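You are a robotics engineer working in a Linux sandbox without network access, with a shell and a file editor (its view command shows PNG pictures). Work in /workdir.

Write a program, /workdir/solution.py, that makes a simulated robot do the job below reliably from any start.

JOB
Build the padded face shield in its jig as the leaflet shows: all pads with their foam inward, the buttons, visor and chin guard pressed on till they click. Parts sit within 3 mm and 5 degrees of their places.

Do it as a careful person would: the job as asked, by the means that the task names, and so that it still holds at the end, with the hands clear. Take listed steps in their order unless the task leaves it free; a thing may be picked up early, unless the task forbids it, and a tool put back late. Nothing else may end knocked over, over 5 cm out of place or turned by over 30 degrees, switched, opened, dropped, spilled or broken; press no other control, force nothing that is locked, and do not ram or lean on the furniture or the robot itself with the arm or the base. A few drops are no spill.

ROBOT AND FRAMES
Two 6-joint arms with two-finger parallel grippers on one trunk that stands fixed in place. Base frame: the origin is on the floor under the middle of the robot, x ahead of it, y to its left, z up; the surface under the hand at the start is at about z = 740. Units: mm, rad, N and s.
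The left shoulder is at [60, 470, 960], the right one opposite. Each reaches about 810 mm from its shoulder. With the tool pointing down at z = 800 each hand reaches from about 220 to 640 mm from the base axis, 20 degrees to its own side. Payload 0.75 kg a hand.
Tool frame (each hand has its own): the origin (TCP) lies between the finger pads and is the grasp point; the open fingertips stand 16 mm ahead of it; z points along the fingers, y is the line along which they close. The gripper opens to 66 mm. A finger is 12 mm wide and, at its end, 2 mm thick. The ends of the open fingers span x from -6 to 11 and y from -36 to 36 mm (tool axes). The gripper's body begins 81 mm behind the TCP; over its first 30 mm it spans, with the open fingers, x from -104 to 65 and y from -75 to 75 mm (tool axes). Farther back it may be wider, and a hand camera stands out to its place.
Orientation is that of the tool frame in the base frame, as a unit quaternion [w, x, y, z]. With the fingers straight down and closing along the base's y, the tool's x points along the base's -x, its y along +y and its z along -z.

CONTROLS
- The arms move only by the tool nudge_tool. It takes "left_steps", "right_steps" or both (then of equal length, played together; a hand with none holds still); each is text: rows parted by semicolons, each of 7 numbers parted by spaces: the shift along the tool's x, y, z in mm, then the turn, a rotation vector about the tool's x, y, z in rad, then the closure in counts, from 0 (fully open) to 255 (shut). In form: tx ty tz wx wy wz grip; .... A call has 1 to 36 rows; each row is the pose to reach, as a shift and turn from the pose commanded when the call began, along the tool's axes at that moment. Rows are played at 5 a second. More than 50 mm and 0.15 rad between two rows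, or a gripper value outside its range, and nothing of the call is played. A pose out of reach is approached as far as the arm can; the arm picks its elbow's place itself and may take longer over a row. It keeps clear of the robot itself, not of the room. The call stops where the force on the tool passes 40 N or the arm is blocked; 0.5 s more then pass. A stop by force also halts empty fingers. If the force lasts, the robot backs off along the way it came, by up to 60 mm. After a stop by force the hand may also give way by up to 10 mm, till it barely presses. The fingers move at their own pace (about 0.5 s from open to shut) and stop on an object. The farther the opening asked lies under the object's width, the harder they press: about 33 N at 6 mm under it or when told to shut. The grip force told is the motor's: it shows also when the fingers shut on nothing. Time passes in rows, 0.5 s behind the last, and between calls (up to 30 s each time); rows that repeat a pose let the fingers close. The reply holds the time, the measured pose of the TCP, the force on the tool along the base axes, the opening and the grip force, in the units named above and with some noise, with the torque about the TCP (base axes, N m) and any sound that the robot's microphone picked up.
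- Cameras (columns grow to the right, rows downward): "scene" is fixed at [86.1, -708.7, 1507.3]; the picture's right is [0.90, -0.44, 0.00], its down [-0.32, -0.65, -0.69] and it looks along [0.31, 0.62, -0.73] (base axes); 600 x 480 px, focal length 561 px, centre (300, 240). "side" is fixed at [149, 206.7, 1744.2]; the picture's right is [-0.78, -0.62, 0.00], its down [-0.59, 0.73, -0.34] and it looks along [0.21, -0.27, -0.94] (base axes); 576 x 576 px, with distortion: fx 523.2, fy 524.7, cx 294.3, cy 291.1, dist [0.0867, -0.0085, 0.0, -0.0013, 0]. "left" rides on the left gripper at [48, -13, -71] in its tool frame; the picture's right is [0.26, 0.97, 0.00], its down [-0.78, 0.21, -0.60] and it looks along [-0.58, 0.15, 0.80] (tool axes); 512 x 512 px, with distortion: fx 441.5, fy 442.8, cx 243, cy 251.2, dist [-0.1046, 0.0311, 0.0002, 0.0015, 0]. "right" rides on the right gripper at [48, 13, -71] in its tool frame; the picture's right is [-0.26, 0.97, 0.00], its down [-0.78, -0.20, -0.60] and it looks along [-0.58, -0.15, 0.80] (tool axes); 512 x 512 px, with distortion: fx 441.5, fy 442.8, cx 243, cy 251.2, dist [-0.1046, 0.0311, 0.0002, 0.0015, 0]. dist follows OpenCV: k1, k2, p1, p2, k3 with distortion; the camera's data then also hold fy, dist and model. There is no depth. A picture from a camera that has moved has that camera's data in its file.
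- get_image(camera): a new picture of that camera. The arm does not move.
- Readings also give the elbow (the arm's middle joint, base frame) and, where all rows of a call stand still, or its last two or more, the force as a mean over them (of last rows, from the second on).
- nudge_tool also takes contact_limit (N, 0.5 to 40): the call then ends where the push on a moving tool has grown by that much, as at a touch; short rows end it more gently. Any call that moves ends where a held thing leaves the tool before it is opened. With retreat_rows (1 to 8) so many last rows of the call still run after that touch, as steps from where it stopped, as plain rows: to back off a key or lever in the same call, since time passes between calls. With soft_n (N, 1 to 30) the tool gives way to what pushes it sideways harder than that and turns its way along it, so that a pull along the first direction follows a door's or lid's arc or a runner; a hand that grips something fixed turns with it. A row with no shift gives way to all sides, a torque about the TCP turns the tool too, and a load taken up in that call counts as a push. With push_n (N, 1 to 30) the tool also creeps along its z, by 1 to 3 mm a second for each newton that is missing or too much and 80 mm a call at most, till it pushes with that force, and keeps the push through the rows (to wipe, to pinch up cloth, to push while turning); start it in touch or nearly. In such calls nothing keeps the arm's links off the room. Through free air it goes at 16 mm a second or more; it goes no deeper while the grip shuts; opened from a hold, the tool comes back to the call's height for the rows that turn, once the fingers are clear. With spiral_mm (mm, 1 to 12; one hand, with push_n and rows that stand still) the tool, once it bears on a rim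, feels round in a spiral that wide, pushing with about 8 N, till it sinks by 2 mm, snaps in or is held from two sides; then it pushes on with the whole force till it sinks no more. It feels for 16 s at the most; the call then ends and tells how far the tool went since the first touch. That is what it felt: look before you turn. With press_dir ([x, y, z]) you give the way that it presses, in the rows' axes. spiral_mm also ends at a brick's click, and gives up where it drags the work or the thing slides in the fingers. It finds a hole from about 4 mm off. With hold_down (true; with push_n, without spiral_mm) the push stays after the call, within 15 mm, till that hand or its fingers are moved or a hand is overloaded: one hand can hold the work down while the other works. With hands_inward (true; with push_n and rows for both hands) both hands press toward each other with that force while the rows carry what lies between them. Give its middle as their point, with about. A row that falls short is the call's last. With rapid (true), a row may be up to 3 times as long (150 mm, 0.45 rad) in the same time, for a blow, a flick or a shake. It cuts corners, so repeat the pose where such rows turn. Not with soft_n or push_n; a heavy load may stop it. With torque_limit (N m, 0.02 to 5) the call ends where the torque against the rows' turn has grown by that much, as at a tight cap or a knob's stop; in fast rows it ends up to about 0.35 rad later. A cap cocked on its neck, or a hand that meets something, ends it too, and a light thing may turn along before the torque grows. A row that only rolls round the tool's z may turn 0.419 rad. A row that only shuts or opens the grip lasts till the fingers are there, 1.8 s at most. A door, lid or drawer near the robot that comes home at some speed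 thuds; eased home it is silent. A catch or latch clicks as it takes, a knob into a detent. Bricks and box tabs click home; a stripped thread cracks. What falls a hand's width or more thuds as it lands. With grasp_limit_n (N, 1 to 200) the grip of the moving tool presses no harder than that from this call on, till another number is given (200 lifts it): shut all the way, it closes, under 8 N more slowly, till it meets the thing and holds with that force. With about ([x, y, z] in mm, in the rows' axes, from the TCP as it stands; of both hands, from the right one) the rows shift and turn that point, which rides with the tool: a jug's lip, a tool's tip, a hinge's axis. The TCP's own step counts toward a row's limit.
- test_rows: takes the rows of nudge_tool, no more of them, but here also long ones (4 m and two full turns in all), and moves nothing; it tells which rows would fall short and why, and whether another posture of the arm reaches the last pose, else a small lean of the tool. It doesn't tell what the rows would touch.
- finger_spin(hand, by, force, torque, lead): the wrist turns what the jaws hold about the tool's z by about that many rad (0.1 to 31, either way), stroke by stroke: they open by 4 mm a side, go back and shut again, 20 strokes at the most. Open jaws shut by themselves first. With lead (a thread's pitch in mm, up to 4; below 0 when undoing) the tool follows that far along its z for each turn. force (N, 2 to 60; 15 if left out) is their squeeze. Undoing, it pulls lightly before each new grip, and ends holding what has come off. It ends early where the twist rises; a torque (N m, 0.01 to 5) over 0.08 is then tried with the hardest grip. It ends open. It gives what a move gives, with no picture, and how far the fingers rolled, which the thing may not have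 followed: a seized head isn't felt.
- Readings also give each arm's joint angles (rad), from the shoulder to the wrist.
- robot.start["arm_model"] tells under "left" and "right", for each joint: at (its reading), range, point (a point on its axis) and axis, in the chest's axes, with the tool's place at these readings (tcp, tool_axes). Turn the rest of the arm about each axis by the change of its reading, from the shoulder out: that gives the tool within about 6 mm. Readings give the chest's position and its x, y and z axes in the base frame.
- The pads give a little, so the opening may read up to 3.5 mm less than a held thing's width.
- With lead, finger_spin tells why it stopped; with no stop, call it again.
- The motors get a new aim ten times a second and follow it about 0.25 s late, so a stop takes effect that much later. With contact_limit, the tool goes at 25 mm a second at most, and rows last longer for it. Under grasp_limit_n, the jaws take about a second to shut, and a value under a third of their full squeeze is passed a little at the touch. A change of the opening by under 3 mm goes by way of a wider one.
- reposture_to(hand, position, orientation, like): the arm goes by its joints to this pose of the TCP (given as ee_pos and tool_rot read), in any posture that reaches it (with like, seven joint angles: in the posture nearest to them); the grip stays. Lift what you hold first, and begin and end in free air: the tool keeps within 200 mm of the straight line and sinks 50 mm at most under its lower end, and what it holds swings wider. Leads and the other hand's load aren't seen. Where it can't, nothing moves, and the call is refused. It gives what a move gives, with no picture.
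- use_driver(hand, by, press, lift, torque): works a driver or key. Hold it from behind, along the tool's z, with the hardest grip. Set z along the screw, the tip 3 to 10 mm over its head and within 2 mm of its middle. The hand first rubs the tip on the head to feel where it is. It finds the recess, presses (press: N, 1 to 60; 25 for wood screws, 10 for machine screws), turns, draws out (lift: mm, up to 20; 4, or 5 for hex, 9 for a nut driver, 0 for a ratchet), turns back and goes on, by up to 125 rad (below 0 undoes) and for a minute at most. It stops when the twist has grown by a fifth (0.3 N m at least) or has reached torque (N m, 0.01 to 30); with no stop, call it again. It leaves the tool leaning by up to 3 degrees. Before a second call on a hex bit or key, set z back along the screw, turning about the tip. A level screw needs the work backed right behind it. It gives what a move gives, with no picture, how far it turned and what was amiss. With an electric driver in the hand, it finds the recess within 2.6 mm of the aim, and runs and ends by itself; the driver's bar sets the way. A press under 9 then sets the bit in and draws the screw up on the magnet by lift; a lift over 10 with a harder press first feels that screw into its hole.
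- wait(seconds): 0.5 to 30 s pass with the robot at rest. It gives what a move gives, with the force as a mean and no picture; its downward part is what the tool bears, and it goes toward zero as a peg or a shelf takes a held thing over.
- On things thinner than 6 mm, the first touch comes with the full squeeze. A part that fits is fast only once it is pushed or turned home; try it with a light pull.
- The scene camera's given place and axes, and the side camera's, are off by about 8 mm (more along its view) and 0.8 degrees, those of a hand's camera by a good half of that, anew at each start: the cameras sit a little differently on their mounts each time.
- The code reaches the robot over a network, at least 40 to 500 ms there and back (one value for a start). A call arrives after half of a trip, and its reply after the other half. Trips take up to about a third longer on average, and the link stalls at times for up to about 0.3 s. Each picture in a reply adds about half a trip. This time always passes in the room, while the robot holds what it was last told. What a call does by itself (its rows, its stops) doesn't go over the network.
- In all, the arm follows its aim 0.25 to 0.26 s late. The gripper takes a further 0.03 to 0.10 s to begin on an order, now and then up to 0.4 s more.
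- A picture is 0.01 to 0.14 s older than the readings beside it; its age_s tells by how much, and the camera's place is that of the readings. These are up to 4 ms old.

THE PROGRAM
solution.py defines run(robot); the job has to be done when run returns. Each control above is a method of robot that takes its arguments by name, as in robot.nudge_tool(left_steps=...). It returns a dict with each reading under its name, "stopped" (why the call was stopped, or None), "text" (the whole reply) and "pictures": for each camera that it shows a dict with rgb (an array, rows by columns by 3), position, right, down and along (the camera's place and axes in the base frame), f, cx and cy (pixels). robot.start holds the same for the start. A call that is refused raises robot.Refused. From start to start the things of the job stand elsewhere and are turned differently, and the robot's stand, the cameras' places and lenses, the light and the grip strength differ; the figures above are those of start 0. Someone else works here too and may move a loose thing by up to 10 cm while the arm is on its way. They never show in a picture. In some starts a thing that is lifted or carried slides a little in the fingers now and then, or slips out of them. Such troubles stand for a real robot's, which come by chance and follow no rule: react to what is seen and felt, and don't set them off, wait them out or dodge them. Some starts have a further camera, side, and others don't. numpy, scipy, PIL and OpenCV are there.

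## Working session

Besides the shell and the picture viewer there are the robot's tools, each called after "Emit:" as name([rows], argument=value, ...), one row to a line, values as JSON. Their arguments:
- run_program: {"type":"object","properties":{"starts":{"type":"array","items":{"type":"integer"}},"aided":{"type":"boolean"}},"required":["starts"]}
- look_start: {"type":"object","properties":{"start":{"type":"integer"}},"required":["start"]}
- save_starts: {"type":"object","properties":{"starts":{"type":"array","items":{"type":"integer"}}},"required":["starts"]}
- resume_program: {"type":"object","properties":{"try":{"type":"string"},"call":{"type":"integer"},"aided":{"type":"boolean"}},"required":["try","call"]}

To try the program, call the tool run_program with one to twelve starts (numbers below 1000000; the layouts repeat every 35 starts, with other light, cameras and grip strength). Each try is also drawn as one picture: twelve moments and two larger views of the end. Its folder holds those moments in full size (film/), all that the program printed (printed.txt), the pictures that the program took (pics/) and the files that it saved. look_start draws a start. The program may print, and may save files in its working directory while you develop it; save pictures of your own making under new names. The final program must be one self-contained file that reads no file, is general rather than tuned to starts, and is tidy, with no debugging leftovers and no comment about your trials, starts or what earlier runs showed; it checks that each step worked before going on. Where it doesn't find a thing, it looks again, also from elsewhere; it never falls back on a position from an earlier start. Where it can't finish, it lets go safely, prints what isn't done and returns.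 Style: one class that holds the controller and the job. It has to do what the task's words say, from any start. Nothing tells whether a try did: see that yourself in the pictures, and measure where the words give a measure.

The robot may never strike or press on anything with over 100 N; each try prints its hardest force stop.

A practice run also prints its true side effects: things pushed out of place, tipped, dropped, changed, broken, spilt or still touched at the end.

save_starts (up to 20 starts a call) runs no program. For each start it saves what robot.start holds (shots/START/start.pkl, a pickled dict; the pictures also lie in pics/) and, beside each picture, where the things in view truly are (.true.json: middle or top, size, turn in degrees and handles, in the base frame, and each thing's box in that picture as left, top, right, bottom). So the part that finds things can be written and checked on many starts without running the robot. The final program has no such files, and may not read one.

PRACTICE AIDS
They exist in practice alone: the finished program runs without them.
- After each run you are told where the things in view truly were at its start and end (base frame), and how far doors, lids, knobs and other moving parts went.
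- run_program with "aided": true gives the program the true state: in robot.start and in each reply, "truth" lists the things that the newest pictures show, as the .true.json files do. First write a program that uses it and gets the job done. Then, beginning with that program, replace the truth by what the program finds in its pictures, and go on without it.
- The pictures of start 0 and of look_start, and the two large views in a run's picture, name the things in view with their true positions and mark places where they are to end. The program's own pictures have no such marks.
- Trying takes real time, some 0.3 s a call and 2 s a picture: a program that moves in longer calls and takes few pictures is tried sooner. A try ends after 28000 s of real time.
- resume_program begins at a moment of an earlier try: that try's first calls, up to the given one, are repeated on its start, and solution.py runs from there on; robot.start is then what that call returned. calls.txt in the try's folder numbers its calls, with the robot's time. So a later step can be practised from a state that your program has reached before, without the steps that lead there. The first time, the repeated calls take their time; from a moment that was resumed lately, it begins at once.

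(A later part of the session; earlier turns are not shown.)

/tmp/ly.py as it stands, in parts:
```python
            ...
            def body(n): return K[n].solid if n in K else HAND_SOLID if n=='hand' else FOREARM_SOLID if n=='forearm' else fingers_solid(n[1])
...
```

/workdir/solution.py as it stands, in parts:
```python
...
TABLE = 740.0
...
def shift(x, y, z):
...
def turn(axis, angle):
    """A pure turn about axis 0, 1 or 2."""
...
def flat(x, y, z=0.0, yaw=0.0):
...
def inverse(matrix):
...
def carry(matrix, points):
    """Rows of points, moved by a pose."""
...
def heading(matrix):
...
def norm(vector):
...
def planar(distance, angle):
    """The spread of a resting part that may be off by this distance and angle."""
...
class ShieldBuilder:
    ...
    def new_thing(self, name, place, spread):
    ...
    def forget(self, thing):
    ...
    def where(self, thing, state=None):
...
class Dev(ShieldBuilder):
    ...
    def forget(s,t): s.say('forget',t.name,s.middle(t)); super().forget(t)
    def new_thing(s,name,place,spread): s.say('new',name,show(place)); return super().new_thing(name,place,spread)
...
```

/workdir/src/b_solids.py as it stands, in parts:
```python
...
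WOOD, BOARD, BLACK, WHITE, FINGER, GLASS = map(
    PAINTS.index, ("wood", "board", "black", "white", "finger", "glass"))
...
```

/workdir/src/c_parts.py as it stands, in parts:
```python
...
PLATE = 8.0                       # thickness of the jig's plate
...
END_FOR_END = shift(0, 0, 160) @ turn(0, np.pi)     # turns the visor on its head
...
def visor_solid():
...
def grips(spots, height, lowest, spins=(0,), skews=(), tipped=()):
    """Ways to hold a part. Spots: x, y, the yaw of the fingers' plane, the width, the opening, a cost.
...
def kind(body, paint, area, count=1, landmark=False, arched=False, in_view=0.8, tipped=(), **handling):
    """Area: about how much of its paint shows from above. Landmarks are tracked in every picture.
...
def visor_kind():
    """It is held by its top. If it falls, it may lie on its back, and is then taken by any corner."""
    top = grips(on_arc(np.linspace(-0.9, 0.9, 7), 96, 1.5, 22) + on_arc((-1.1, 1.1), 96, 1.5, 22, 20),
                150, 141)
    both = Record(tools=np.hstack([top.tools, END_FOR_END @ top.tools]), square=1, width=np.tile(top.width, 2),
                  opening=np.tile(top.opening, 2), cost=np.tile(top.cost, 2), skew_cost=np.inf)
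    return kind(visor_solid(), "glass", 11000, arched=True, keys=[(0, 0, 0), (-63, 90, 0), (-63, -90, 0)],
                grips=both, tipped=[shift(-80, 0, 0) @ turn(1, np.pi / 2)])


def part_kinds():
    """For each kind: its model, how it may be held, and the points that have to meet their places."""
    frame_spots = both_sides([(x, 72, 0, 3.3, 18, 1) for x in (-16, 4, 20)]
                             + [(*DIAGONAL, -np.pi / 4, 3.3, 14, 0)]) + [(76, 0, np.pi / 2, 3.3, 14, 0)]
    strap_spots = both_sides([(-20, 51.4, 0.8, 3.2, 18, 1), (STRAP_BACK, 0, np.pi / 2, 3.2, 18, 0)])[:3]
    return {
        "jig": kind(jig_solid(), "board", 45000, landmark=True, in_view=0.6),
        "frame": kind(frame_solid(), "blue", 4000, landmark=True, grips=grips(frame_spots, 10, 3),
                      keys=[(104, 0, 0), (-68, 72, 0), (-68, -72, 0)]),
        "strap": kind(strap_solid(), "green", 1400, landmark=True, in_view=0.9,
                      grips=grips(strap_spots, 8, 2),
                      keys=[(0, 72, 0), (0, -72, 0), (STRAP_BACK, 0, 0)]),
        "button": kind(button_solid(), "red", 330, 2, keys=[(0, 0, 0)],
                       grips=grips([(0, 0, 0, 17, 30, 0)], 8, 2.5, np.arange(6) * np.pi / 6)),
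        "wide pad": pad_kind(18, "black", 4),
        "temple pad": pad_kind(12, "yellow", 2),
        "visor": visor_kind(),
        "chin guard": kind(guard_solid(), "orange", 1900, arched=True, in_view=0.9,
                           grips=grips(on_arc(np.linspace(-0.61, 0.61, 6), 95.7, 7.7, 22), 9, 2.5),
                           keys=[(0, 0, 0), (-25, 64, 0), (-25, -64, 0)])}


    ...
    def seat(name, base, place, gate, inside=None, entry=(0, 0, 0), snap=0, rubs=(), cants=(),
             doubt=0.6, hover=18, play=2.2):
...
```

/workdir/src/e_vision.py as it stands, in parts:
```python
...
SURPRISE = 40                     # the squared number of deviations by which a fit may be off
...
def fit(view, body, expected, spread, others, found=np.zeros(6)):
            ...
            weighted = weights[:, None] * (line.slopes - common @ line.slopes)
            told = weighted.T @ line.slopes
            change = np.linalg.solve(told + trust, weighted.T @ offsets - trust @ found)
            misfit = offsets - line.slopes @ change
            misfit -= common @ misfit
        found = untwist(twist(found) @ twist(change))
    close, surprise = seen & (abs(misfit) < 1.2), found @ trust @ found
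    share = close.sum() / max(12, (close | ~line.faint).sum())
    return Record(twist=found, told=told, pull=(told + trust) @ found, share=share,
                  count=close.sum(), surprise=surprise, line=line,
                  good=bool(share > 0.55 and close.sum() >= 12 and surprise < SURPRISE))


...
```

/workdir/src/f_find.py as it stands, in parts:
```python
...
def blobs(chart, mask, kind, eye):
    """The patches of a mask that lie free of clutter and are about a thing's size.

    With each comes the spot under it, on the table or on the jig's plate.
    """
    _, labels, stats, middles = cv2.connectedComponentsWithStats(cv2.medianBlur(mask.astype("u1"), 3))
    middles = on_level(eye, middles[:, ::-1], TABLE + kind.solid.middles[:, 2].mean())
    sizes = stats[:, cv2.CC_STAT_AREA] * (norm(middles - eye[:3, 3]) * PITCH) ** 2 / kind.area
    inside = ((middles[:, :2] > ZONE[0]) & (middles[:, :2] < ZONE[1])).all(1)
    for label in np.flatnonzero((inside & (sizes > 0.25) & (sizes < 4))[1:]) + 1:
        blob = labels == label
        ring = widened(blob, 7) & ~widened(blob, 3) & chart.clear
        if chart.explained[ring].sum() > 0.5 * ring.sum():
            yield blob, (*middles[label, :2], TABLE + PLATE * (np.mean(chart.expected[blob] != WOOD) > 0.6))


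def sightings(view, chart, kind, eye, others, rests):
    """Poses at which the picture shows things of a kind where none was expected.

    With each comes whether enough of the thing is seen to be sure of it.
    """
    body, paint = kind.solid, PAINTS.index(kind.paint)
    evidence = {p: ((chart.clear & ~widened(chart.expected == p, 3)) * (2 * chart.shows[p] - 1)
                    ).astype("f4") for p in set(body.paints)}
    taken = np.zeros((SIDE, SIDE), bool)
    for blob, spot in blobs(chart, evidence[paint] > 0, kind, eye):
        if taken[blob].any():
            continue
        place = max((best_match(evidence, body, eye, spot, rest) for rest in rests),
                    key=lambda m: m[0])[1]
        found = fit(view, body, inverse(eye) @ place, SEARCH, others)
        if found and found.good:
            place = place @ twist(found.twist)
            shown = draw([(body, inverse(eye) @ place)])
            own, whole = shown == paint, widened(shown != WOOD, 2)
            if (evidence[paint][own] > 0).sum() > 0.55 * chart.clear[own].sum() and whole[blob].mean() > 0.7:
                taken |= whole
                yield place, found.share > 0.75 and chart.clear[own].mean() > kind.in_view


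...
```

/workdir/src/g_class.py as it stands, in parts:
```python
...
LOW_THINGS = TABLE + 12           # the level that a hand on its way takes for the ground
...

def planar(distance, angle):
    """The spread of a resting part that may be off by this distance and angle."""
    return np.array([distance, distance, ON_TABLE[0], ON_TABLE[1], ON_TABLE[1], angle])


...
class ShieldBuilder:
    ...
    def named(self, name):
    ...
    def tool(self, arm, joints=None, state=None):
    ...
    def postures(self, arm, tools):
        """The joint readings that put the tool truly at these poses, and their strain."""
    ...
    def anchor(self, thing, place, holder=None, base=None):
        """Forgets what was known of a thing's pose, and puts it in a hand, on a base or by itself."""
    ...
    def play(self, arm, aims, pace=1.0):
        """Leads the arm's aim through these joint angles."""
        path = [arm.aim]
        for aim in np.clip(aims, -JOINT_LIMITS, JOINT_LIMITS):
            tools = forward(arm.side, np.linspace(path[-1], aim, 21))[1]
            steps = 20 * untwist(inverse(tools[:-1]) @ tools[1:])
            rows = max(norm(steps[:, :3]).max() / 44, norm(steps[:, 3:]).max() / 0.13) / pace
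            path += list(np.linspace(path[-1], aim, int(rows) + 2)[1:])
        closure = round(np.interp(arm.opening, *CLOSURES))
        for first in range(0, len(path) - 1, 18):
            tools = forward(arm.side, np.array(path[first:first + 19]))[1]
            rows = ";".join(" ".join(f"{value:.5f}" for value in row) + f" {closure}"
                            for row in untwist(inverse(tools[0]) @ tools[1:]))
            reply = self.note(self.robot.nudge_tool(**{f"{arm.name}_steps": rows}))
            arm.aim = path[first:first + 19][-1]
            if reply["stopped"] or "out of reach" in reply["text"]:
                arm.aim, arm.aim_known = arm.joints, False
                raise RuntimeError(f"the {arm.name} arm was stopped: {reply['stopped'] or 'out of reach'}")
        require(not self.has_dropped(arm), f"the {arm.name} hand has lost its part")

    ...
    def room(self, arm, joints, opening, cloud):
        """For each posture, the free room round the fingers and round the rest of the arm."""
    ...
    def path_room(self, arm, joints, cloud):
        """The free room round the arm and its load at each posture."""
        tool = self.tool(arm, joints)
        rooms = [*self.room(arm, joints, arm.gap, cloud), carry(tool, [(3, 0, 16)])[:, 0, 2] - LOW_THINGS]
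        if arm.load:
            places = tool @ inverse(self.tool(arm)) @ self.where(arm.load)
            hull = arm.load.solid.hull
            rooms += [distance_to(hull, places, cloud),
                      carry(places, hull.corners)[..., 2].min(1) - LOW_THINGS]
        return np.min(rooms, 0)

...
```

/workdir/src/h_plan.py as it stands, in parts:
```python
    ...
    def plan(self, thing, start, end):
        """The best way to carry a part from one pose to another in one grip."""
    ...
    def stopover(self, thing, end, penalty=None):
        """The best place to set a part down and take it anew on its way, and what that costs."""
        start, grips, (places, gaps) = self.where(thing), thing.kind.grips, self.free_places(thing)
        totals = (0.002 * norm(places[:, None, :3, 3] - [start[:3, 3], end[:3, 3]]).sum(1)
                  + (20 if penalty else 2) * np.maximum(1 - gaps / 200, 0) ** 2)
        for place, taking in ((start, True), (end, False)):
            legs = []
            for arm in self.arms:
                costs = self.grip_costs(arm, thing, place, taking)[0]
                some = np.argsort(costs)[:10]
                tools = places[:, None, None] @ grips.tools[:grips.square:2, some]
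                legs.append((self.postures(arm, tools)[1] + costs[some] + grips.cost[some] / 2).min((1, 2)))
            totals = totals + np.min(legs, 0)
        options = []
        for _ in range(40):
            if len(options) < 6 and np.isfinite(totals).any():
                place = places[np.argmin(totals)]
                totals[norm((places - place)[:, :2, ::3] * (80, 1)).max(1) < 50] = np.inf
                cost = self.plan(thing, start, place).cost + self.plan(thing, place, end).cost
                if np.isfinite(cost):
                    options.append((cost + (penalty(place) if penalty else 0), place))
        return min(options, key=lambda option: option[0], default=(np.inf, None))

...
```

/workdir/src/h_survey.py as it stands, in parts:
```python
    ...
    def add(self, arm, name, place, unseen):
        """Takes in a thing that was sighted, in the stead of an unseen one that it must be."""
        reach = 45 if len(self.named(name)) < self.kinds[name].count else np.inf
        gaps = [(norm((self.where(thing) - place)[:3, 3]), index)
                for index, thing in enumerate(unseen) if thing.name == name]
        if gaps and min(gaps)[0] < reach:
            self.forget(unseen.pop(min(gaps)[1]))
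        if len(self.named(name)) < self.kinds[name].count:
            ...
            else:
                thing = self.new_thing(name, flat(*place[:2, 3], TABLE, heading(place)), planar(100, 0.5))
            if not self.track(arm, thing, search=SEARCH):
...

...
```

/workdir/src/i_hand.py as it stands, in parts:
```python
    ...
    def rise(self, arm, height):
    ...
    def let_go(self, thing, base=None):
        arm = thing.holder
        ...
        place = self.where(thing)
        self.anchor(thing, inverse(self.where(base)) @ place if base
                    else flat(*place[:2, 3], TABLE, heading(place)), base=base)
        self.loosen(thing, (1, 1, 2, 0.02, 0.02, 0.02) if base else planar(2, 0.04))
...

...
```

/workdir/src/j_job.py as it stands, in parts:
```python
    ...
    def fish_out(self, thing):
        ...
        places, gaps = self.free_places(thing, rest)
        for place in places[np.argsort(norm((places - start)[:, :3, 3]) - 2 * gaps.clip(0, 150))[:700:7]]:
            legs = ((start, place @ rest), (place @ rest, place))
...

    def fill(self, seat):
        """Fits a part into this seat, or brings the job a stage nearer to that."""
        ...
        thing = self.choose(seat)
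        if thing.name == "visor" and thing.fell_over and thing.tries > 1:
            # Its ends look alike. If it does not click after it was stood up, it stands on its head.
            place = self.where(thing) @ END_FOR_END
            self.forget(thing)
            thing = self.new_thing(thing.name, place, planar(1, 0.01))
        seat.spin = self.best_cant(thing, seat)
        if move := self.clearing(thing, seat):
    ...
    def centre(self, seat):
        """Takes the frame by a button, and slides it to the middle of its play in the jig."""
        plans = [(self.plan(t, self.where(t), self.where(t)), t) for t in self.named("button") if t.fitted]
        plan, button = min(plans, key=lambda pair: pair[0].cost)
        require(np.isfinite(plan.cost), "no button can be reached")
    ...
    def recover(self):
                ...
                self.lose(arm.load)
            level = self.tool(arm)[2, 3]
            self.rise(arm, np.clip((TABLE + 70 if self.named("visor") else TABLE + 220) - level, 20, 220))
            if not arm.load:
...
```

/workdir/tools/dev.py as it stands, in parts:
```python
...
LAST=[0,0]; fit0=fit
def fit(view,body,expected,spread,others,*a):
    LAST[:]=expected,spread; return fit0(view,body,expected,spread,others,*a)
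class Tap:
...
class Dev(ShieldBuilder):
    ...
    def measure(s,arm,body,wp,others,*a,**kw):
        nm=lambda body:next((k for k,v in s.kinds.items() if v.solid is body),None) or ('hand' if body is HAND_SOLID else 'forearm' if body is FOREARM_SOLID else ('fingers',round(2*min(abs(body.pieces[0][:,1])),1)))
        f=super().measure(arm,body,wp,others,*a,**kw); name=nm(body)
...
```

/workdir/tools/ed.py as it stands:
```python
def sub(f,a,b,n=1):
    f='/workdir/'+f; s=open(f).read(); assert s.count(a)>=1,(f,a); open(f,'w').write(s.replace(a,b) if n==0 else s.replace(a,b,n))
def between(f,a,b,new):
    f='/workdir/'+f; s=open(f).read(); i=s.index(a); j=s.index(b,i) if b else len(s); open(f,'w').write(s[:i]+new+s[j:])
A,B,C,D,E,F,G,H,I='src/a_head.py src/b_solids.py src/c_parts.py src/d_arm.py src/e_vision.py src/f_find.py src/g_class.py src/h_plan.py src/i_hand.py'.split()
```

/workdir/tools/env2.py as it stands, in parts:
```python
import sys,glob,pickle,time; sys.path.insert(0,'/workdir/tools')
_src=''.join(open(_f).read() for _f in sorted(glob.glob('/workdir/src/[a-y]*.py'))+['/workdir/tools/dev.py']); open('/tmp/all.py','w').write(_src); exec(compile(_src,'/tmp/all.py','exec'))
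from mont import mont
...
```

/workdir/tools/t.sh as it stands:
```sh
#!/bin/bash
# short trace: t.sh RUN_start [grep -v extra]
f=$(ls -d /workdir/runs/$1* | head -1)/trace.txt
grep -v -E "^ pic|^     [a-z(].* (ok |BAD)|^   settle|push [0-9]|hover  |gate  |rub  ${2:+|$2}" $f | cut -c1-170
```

```bash
cd /workdir; for s in 4 5 6 7; do echo "--- $s"; tools/t.sh 046_start$s "INSPECT|inspected|misfit|picked|lineup|refind|end[0-9]" | awk '/DROP/{f=1} f' | head -34 | cut -c1-135; done
```

```text
--- 4
   #128 DROP from (523.0 -183.5 765.5 | 0.1 17.1 yaw -90.6) [{'centre': [523.0, -197.0, 773.0], 'size': [182.0, 64.0, 160.0], 'yaw': 11
Setback: dropped on purpose.
   #128 forget visor [ 522.77 -185.71]
   #147 new visor (451.0 -232.9 747.2 | -7.1 82.9 yaw -69.4)
   #150 forget wide pad [ 558.49 -232.35]
   #150 stopover inf visor False
   #150 FISH (451.3 -233.5 743.5 | -7.4 82.5 yaw -69.6)
Setback: the visor cannot be taken where it has fallen.
   #171 stopover inf visor False
   #171 FISH (451.6 -233.5 742.5 | -7.6 82.4 yaw -69.6)
Setback: the visor cannot be taken where it has fallen.
   #191 stopover inf visor False
   #191 FISH (451.2 -233.5 742.2 | -7.4 82.6 yaw -69.2)
Setback: the visor cannot be taken where it has fallen.
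   #199 forget wide pad [ 509.68 -131.4 ]
   #199 new wide pad (507.9 -110.4 740.0 | 0.0 -0.0 yaw -161.2)
   #210 stopover inf visor False
   #210 FISH (451.3 -233.6 741.8 | -7.4 82.6 yaw -68.0)
Setback: the visor cannot be taken where it has fallen.
   #230 stopover inf visor False
   #230 FISH (451.3 -233.6 741.8 | -7.4 82.6 yaw -68.1)
Setback: the visor cannot be taken where it has fallen.
   #244 forget temple pad [369.81 -72.14]
   #244 new temple pad (527.6 -47.3 740.0 | 0.0 -0.0 yaw -91.6)
   #249 forget temple pad [529.75 -47.52]
   #249 stopover inf visor False
   #249 FISH (451.1 -233.7 741.8 | -7.4 82.6 yaw -68.1)
Setback: the visor cannot be taken where it has fallen.
   #270 stopover inf visor False
   #270 FISH (451.2 -233.6 741.9 | -7.4 82.6 yaw -68.2)
Setback: the visor cannot be taken where it has fallen.
Not done: fit the visor, fit the chin guard.
--- 5
   #284 DROP from (571.4 -411.4 766.3 | 0.3 17.0 yaw -29.9) [{'centre': [577.0, -431.0, 777.0], 'size': [182.0, 64.0, 160.0], 'yaw': -1
Setback: dropped on purpose.
   #284 forget visor [ 571.64 -411.96]
   #303 new visor (572.5 -507.5 742.1 | 6.5 83.5 yaw -177.1)
   #306 stopover 31.3 visor [ 600. -531.]
   #306 ===== visor right cost 27.3 w 1.5 lean 42 cant 0 skew 0 [ 575. -427.]
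   #351 ===== visor right cost 4.2 w 1.5 lean 28 cant 0 skew 0 [ 582. -518.]
      pressed  #394 (0.4 -2.1 0.1 | -0.1 0.9 yaw 0.0) doubt 0.69 sdz 0.6 F [ 3.2  1.5 19.7] gap 0.1
Setback: the visor is not home.
   #421 ===== visor right cost 4.0 w 1.5 lean 35 cant 0 skew -0 [590. -62.]
      pressed  #437 (-0.3 -0.6 -1.3 | -0.5 0.2 yaw 0.2) doubt 6.50 sdz 2.3 F [-5.4 -1.9 13.9] gap 0.1
Setback: the visor is not home.
   #471 forget visor [590.12 -61.56]
   #471 new visor (613.0 -60.9 910.8 | 0.1 0.2 yaw 1.4)
   #471 stopover inf visor False
   #471 FISH (613.0 -60.9 910.8 | 0.1 0.2 yaw 1.4)
   #471 ===== visor left cost 28.4 w 1.5 lean 138 cant 0 skew -0 [590. -62.]
   #524 stopover 31.1 visor [420. 129.]
   #524 ===== visor left cost 27.1 w 1.5 lean 28 cant 0 skew -0 [465. 291.]
Setback: the visor is not where it was.
   #545 stopover 31.8 visor [363. 200.]
   #545 ===== visor left cost 27.6 w 1.5 lean 35 cant 0 skew 0 [465. 291.]
Setback: the visor is not where it was.
   #574 stopover 31.4 visor [420. 129.]
   #574 ===== visor left cost 27.4 w 1.5 lean 35 cant 0 skew -0 [466. 291.]
   #623 ===== visor right cost 4.2 w 1.5 lean 35 cant 0 skew -0 [398. 139.]
   #667 nudge_tool None ['heard: snap']
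      pressed  #667 (0.7 -1.2 1.6 | -0.4 0.3 yaw -0.0) doubt 0.97 sdz 0.7 F [ 4.9  1.3 -2. ] gap 0.1
   #677 ===== chin guard right cost 3.9 w 7.7 lean 35 cant 0 skew 0 [ 445. -391.]
   #709 nudge_tool None ['heard: snap']
      pressed  #709 (1.7 -0.7 -0.0 | -0.2 -0.0 yaw -0.2) doubt 0.59 sdz 0.6 F [15.5  7.3  3.6] gap 6.7
The face shield is built.
--- 6
   #147 DROP from (621.1 -330.2 764.1 | -0.2 17.2 yaw -60.0) [{'centre': [628.0, -402.0, 772.0], 'size': [182.0, 64.0, 160.0], 'yaw': -
Setback: dropped on purpose.
   #147 forget visor [ 621.93 -331.38]
   #165 new visor (660.1 -478.0 740.1 | 6.4 83.6 yaw -159.3)
   #168 stopover 29.7 visor [ 287. -490.]
   #168 ===== visor right cost 26.7 w 1.5 lean 21 cant 0 skew -0 [ 635. -402.]
Setback: the visor is not where it was.
   #199 stopover 30.3 visor [ 633. -460.]
   #199 ===== visor right cost 26.8 w 1.5 lean 28 cant 0 skew 0 [ 634. -402.]
Setback: the visor is not where it was.
   #229 stopover 29.8 visor [ 540. -381.]
   #229 ===== visor right cost 26.8 w 1.5 lean 21 cant 0 skew -0 [ 634. -401.]
Setback: the visor is not where it was.
   #256 stopover 30.1 visor [ 287. -490.]
   #256 ===== visor right cost 27.4 w 1.5 lean 42 cant 0 skew -0 [ 634. -402.]
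   #300 ===== visor right cost 3.3 w 1.5 lean 21 cant 0 skew -0 [ 311. -490.]
      stuck    #336 (2.6 0.4 10.4 | 0.3 -0.3 yaw -0.2) doubt 0.69 sdz 0.5 F [0.6 0.1 5.7] gap 0.0
      pressed  #346 (0.5 -0.1 -0.1 | -0.5 -0.0 yaw 0.3) doubt 0.86 sdz 0.6 F [10.2  6.  20.5] gap 0.0
Setback: the visor is not home.
   #368 ===== visor right cost 3.4 w 1.5 lean 21 cant 0 skew -0 [545. -67.]
      pressed  #385 (0.6 -0.6 -1.4 | -0.2 0.2 yaw -0.0) doubt 6.42 sdz 2.3 F [ 4.1  3.1 18.1] gap 0.0
Setback: the visor is not home.
   #414 forget visor [544.16 -68.58]
   #414 new visor (566.8 -68.1 910.5 | 0.1 0.0 yaw 0.7)
   #414 stopover inf visor False
   #414 FISH (566.8 -68.1 910.5 | 0.1 0.0 yaw 0.7)
   #414 ===== visor left cost 28.4 w 1.5 lean 138 cant 0 skew -0 [544. -69.]
   #465 stopover 30.2 visor [333. 110.]
   #465 ===== visor left cost 27.2 w 1.5 lean 35 cant 0 skew -0 [463. 290.]
   #506 ===== visor right cost 3.3 w 1.5 lean 28 cant 0 skew 0 [307. 105.]
   #541 nudge_tool None ['heard: snap']
      pressed  #541 (-0.8 -1.9 0.4 | -0.6 0.9 yaw -0.0) doubt 0.69 sdz 0.4 F [-12.3  -7.5   2.5] gap 0.0
   #550 stopover 4.5 chin guard [ 512. -486.]
   #550 ===== chin guard right cost 1.5 w 7.7 lean 0 cant 0 skew -0 [ 516. -493.]
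--- 7
   #174 DROP from (650.6 -358.9 763.9 | 0.1 17.3 yaw -60.1) [{'centre': [673.0, -389.0, 775.0], 'size': [182.0, 64.0, 160.0], 'yaw': -1
Setback: dropped on purpose.
   #174 forget visor [ 651.64 -360.54]
   #192 new visor (697.7 -477.4 745.0 | -6.9 83.1 yaw 15.6)
   #195 stopover 32.2 visor [ 660. -561.]
   #195 ===== visor right cost 28.7 w 1.5 lean 49 cant 0 skew 0 [ 672. -401.]
   #237 ===== visor right cost 4.0 w 1.5 lean 35 cant 0 skew -0 [ 640. -549.]
      pressed  #284 (-0.2 -1.4 -0.7 | -0.6 0.0 yaw 0.3) doubt 0.89 sdz 0.7 F [-6.3 -3.1 15.6] gap 0.4
Setback: the visor is not home.
   #309 ===== visor left cost 3.9 w 1.5 lean 35 cant 0 skew -0 [538. -30.]
      pressed  #328 (-1.4 0.6 -1.4 | 0.0 -0.0 yaw -0.2) doubt 6.52 sdz 2.3 F [ 0.5 -1.4 16.6] gap 0.4
Setback: the visor is not home.
   #353 forget visor [537.03 -29.57]
   #353 new visor (559.9 -29.8 911.0 | -0.0 0.2 yaw -0.6)
   #353 stopover inf visor False
   #353 FISH (559.9 -29.8 911.0 | -0.0 0.2 yaw -0.6)
   #353 ===== visor right cost 28.3 w 1.5 lean 138 cant 0 skew 0 [537. -30.]
   #397 stopover 31.0 visor [ 370. -363.]
   #397 ===== visor right cost 27.3 w 1.5 lean 42 cant 0 skew 0 [ 612. -337.]
   #444 ===== visor right cost 3.5 w 1.5 lean 28 cant 0 skew 0 [ 370. -337.]
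   #485 nudge_tool None ['heard: snap']
      pressed  #485 (1.4 0.5 0.7 | 0.0 -0.1 yaw 0.2) doubt 0.69 sdz 0.5 F [3.2 1.4 6.3] gap 0.4
   #495 ===== chin guard right cost 3.6 w 7.7 lean 28 cant 0 skew 0 [ 523. -491.]
   #531 nudge_tool None ['heard: snap']
      pressed  #531 (0.2 0.0 -0.3 | -0.7 0.2 yaw 0.1) doubt 0.58 sdz 0.5 F [-6.  -4.8  1.5] gap 6.8
The face shield is built.
```

```bash
cd /workdir; cat > /tmp/e8.py <<'E'
exec(open('/workdir/tools/ed.py').read())
C='src/c_parts.py'; J='src/j_job.py'
between(J,'        if thing.name == "visor" and thing.fell_over','        seat.spin = self.best_cant','''        if thing.name == "visor" and thing.fell_over and thing.tries > 1:
            thing = self.on_its_head(thing)
''')
sub(J,'''    def fill(self, seat):''','''    def on_its_head(self, visor):
        """A visor's ends look alike. One that was stood up and does not click is the wrong way up."""
        place = self.where(visor) @ END_FOR_END
        self.forget(visor)
        return self.new_thing(visor.name, place, planar(1, 0.01))

    def fill(self, seat):''')
E
python3 /tmp/e8.py; tools/mk.sh; awk 'length>105{print FILENAME":"FNR": "length}' src/*.py; python3 - <<'E'
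import ast,re,collections
s=open('/workdir/solution.py').read(); t=ast.parse(s)
words=collections.Counter(re.findall(r'[A-Za-z_]\w*',s))
for n in ast.walk(t):
    if isinstance(n,(ast.FunctionDef,ast.ClassDef)) and words[n.name]<2: print('unused',n.name)
for n in t.body:
    if isinstance(n,ast.Assign):
        for m in ast.walk(n.targets[0]):
            if isinstance(m,ast.Name) and words[m.id]<2: print('unused',m.id)
for f in ast.walk(t):
    if isinstance(f,ast.FunctionDef):
        st={m.id for m in ast.walk(f) if isinstance(m,ast.Name) and isinstance(m.ctx,ast.Store)}|{a.arg for a in f.args.args}
        ld={m.id for m in ast.walk(f) if isinstance(m,ast.Name) and isinstance(m.ctx,ast.Load)}
        if st-ld-{'_'}: print(f.name,st-ld-{'_'})
kw=collections.Counter(k.arg for n in ast.walk(t) if isinstance(n,ast.Call) and getattr(n.func,'id','')=='Record' for k in n.keywords)
at={n.attr for n in ast.walk(t) if isinstance(n,ast.Attribute) and isinstance(n.ctx,ast.Load)}
print('record fields never read',[k for k in kw if k and k not in at])
E
sed -n 70,125p src/b_solids.py; sed -n 100,140p src/d_arm.py; cat src/z_run.py
```

```text
src/c_parts.py:123: 111
src/c_parts.py:125: 106
src/f_find.py:103: 108
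src/f_find.py:125: 109
src/g_class.py:341: 107
src/g_class.py:427: 106
src/h_plan.py:89: 108
src/h_survey.py:25: 106
src/j_job.py:48: 106
src/j_job.py:89: 107
src/j_job.py:148: 106
unused run
unused __init__
has_dropped {'self'}
record fields never read ['pieces', 'line']
    return np.array(rows)


def solid(spacing, lowest_edge=-np.inf, **painted):
    """A model from lists of convex pieces, each under the name of its paint."""
    pieces = [piece for group in painted.values() for piece in group]
    paints = np.array([PAINTS.index(paint) for paint, group in painted.items() for _ in group])
    planes = [convex(piece).planes for piece in pieces]
    middles = np.array([(piece.min(0) + piece.max(0)) / 2 for piece in pieces])
    edges = [hull_edges(piece, spacing) for piece in pieces]
    edge_paints, edges = np.repeat(paints, [len(rows) for rows in edges]), np.vstack(edges)
    used = edges[:, 0, 2] > lowest_edge
    return Record(pieces=pieces, paints=paints, middles=middles, hull=convex(np.vstack(pieces)),
                  radii=np.array([norm(p - middle).max() for p, middle in zip(pieces, middles)]),
                  planes=np.array([np.resize(p, (max(map(len, planes)), 4)) for p in planes], "f4"),
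                  points=edges[used, 0], ways=edges[used, 1], faces=edges[used, 2:],
                  edge_paints=edge_paints[used], cloud=thinned(edges[:, 0], 1.3 * spacing))


def cast(bodies, rays):
    """Depth, paint and index of the first body on each ray; bodies: (solid, pose in the camera)."""
    depth, ways = np.full(len(rays), np.inf), unit(rays)
    paint, owner = np.zeros(len(rays), int), np.full(len(rays), -1)
    for index, (body, place) in enumerate(bodies):
        middles = carry(place, body.middles)
        ray, piece = np.nonzero(ways @ middles.T > np.sqrt(np.maximum(
            dot(middles, middles) - body.radii ** 2, 0)) - 1e3 * (norm(middles) < body.radii))
        planes = (body.planes @ inverse(place)).astype("f4").T
        for some in (planes[:, :6], planes) if len(ray) else ():
            (x, y, z, outside), (u, v, w) = some.take(piece, 2), rays.T.astype("f4").take(ray, 1)
            slope = x * u + y * v + z * w
            crossing = -outside / np.where(slope == 0, 1e-9, slope)
            enter = np.where(slope < 0, crossing, 0).max(0)
            hits = enter < np.minimum(np.where(slope < 0, np.inf, crossing).min(0), depth[ray])
            hits = np.flatnonzero(hits)[np.argsort(-enter[hits])]
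            ray, piece, enter = ray[hits], piece[hits], enter[hits]
        if len(ray):
            depth[ray], paint[ray], owner[ray] = enter, body.paints[piece], index
    return depth, paint, owner


def distance_to(shape, places, cloud, cap=30.0):
    """How near the cloud of points comes to a convex shape, at each of its places."""
    corners = carry(places, shape.corners)
    low, high = corners.min(1) - cap, corners.max(1) + cap
    cloud = cloud[((cloud > low.min(0)) & (cloud < high.max(0))).all(1)]
    i, j = np.nonzero(((cloud > low[:, None]) & (cloud < high[:, None])).all(2))
    local = np.einsum("nk,nkj->nj", cloud[j] - places[i, :3, 3], places[i, :3, :3])
    least = np.full(len(places), cap)
    np.minimum.at(least, i, (local @ shape.planes[:, :3].T + shape.planes[:, 3]).max(1))
    return least


    return np.where(allowed, cost, np.inf)


def room_to_body(side, tools):
    """How far the hand stays from the robot's own body, which the arm would not come nearer to."""
    points, (tip, slope) = carry(tools, HAND_CLOUD), PEDESTAL
    cone = norm((points - shoulder(side))[..., :2]) - slope * (tip - points[..., 2].clip(SHELF[1]))
    return np.minimum((points[..., ::2] - SHELF).max(-1) + 8, cone).min(-1)


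def finger_pieces(opening, margin=0.0):
    """The two fingers, each a wedge."""
    sections = ((16, (-1.85 - margin, 8.15 + margin), (0, 1.6 + margin / 2)),
                (-60, (-28.1 - margin, 23.6 + margin), (7, 33.85 + margin)))
    return mirrored([np.array([(x, opening / 2 + y, z) for z, xs, ys in sections
                               for x in xs for y in ys])])


@functools.lru_cache(maxsize=None)
def fingers_solid(opening):
    return solid(1.5, finger=finger_pieces(opening))


@functools.lru_cache(maxsize=None)
def finger_shapes(opening):
    return [convex(piece) for piece in finger_pieces(opening, 1.5)]


HAND_SHAPES = [convex(block(*corners)) for corners in (
    ((-104, -35, -111), (65, 35, -81)), ((-35, -75, -111), (40, 75, -62)),
    ((38, -28, -81), (60, 28, -62)), ((-60, -50, -230), (45, 50, -111)))]
FOREARM_SHAPE = convex(block((-35, -45, -FOREARM), (35, 45, 20)))
HAND_CLOUD = np.vstack([hull_edges(shape.corners, 20)[:, 0]
                        for shape in HAND_SHAPES + finger_shapes(OPEN)])
HAND_SOLID = solid(50, finger=[shape.corners for shape in HAND_SHAPES])
FOREARM_SOLID = solid(50, finger=[FOREARM_SHAPE.corners])
FOREARM_CLOUD = hull_edges(FOREARM_SHAPE.corners, 25)[:, 0]




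def run(robot):
    ShieldBuilder(robot).build()
```

```bash
cd /workdir; cat > /tmp/e9.py <<'E'
exec(open('/workdir/tools/ed.py').read())
B='src/b_solids.py'; C='src/c_parts.py'; J='src/j_job.py'; G='src/g_class.py'; I='src/i_hand.py'; P='src/h_plan.py'; F='src/f_find.py'; S='src/h_survey.py'; V='src/e_vision.py'
sub(B,"Record(pieces=pieces, paints=paints,","Record(paints=paints,")
sub(V,'''    return Record(twist=found, told=told, pull=(told + trust) @ found, share=share,
                  count=close.sum(), surprise=surprise, line=line,
                  good=bool(share > 0.55 and close.sum() >= 12 and surprise < SURPRISE))''','''    return Record(twist=found, told=told, pull=(told + trust) @ found, share=share, count=close.sum(),
                  surprise=surprise, good=bool(share > 0.55 and close.sum() >= 12 and surprise < SURPRISE))''')
sub(V,'''surprise=surprise, good=bool(share > 0.55 and close.sum() >= 12 and surprise < SURPRISE))''','''surprise=surprise,
                  good=bool(share > 0.55 and close.sum() >= 12 and surprise < SURPRISE))''')
between(C,'    both = Record(tools=np.hstack','def part_kinds','''    both = Record(tools=np.hstack([top.tools, END_FOR_END @ top.tools]), square=1, skew_cost=np.inf,
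                  width=np.tile(top.width, 2), opening=np.tile(top.opening, 2), cost=np.tile(top.cost, 2))
    return kind(visor_solid(), "glass", 11000, arched=True, grips=both,
                tipped=[shift(-80, 0, 0) @ turn(1, np.pi / 2)],
                keys=[(0, 0, 0), (-63, 90, 0), (-63, -90, 0)])


''')
sub(C,'''                  width=np.tile(top.width, 2), opening=np.tile(top.opening, 2), cost=np.tile(top.cost, 2))''','''                  width=np.tile(top.width, 2), opening=np.tile(top.opening, 2),
                  cost=np.tile(top.cost, 2))''')
sub(F,'''            yield blob, (*middles[label, :2], TABLE + PLATE * (np.mean(chart.expected[blob] != WOOD) > 0.6))''','''            on_plate = np.mean(chart.expected[blob] != WOOD) > 0.6
            yield blob, (*middles[label, :2], TABLE + PLATE * on_plate)''')
sub(F,'''            if (evidence[paint][own] > 0).sum() > 0.55 * chart.clear[own].sum() and whole[blob].mean() > 0.7:''','''            painted = (evidence[paint][own] > 0).sum() > 0.55 * chart.clear[own].sum()
            if painted and whole[blob].mean() > 0.7:''')
sub(G,'''                raise RuntimeError(f"the {arm.name} arm was stopped: {reply['stopped'] or 'out of reach'}")''','''                why = reply["stopped"] or "out of reach"
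                raise RuntimeError(f"the {arm.name} arm was stopped: {why}")''')
sub(G,'''        rooms = [*self.room(arm, joints, arm.gap, cloud), carry(tool, [(3, 0, 16)])[:, 0, 2] - LOW_THINGS]''','''        rooms = [*self.room(arm, joints, arm.gap, cloud),
                 carry(tool, [(3, 0, 16)])[:, 0, 2] - LOW_THINGS]''')
sub(P,'''                legs.append((self.postures(arm, tools)[1] + costs[some] + grips.cost[some] / 2).min((1, 2)))''','''                costs = self.postures(arm, tools)[1] + costs[some] + grips.cost[some] / 2
                legs.append(costs.min((1, 2)))''')
sub(S,'''                thing = self.new_thing(name, flat(*place[:2, 3], TABLE, heading(place)), planar(100, 0.5))''','''                thing = self.new_thing(name, on_table(place), planar(100, 0.5))''')
sub(I,'''        self.anchor(thing, inverse(self.where(base)) @ place if base
                    else flat(*place[:2, 3], TABLE, heading(place)), base=base)''','''        self.anchor(thing, inverse(self.where(base)) @ place if base else on_table(place), base=base)''')
sub(G,'''def planar(''','''def on_table(place):
    return flat(*place[:2, 3], TABLE, heading(place))


def planar(''')
sub(J,'''        for place in places[np.argsort(norm((places - start)[:, :3, 3]) - 2 * gaps.clip(0, 150))[:700:7]]:''','''        order = np.argsort(norm((places - start)[:, :3, 3]) - 2 * gaps.clip(0, 150))
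        for place in places[order[:700:7]]:''')
sub(J,'''        plans = [(self.plan(t, self.where(t), self.where(t)), t) for t in self.named("button") if t.fitted]
''','''        plans = [(self.plan(button, self.where(button), self.where(button)), button)
                 for button in self.named("button") if button.fitted]
''')
sub(J,'''            level = self.tool(arm)[2, 3]
            self.rise(arm, np.clip((TABLE + 70 if self.named("visor") else TABLE + 220) - level, 20, 220))''','''            level = TABLE + (70 if self.named("visor") else 220)
            self.rise(arm, np.clip(level - self.tool(arm)[2, 3], 20, 220))''')
D='tools/dev.py'
sub(D,"    LAST[:]=expected,spread; return fit0(view,body,expected,spread,others,*a)","""    LAST[:]=expected,spread; f=fit0(view,body,expected,spread,others,*a)
    if f: f.line=LINE[0]
    return f
LINE=[0]; outline0=outline
def outline(*a):
    LINE[0]=outline0(*a); return LINE[0]""")
sub(D,"round(2*min(abs(body.pieces[0][:,1])),1)","round(2*abs(body.middles[0,1])-33.85,1)")
E
python3 /tmp/e9.py; tools/mk.sh; awk 'length>105{print FILENAME":"FNR": "length}' src/*.py; grep -n -B3 "^# -----" solution.py | grep -v "^--" | awk -F'[-:]' '{print $0}' | cut -c1-60 | head -50; tools/mk.sh dev x11; cp -r src old/src_r047
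```

```text
19-TABLE = 740.0
20-
21-
22:# -------------------------------------------------------
98-    return np.stack(np.meshgrid(*axes, indexing="ij"), -1
99-
100-
101:# ------------------------------------------------------
220-    return least
221-
222-
223:# ------------------------------------------------------
410-            seat("chin guard", "visor", shift(0, 0, 152)
411-
412-
413:# ------------------------------------------------------
548-FOREARM_CLOUD = hull_edges(FOREARM_SHAPE.corners, 25)[:,
549-
550-
551:# ------------------------------------------------------
718-    return max(fits, key=lambda found: found.count * fou
719-
720-
721:# ------------------------------------------------------
849-                yield place, found.share > 0.75 and char
850-
851-
852:# ------------------------------------------------------
869-    return MAP[(levels > TABLE) & (levels <= tops[..., N
870-
871-
872:# ------------------------------------------------------
```

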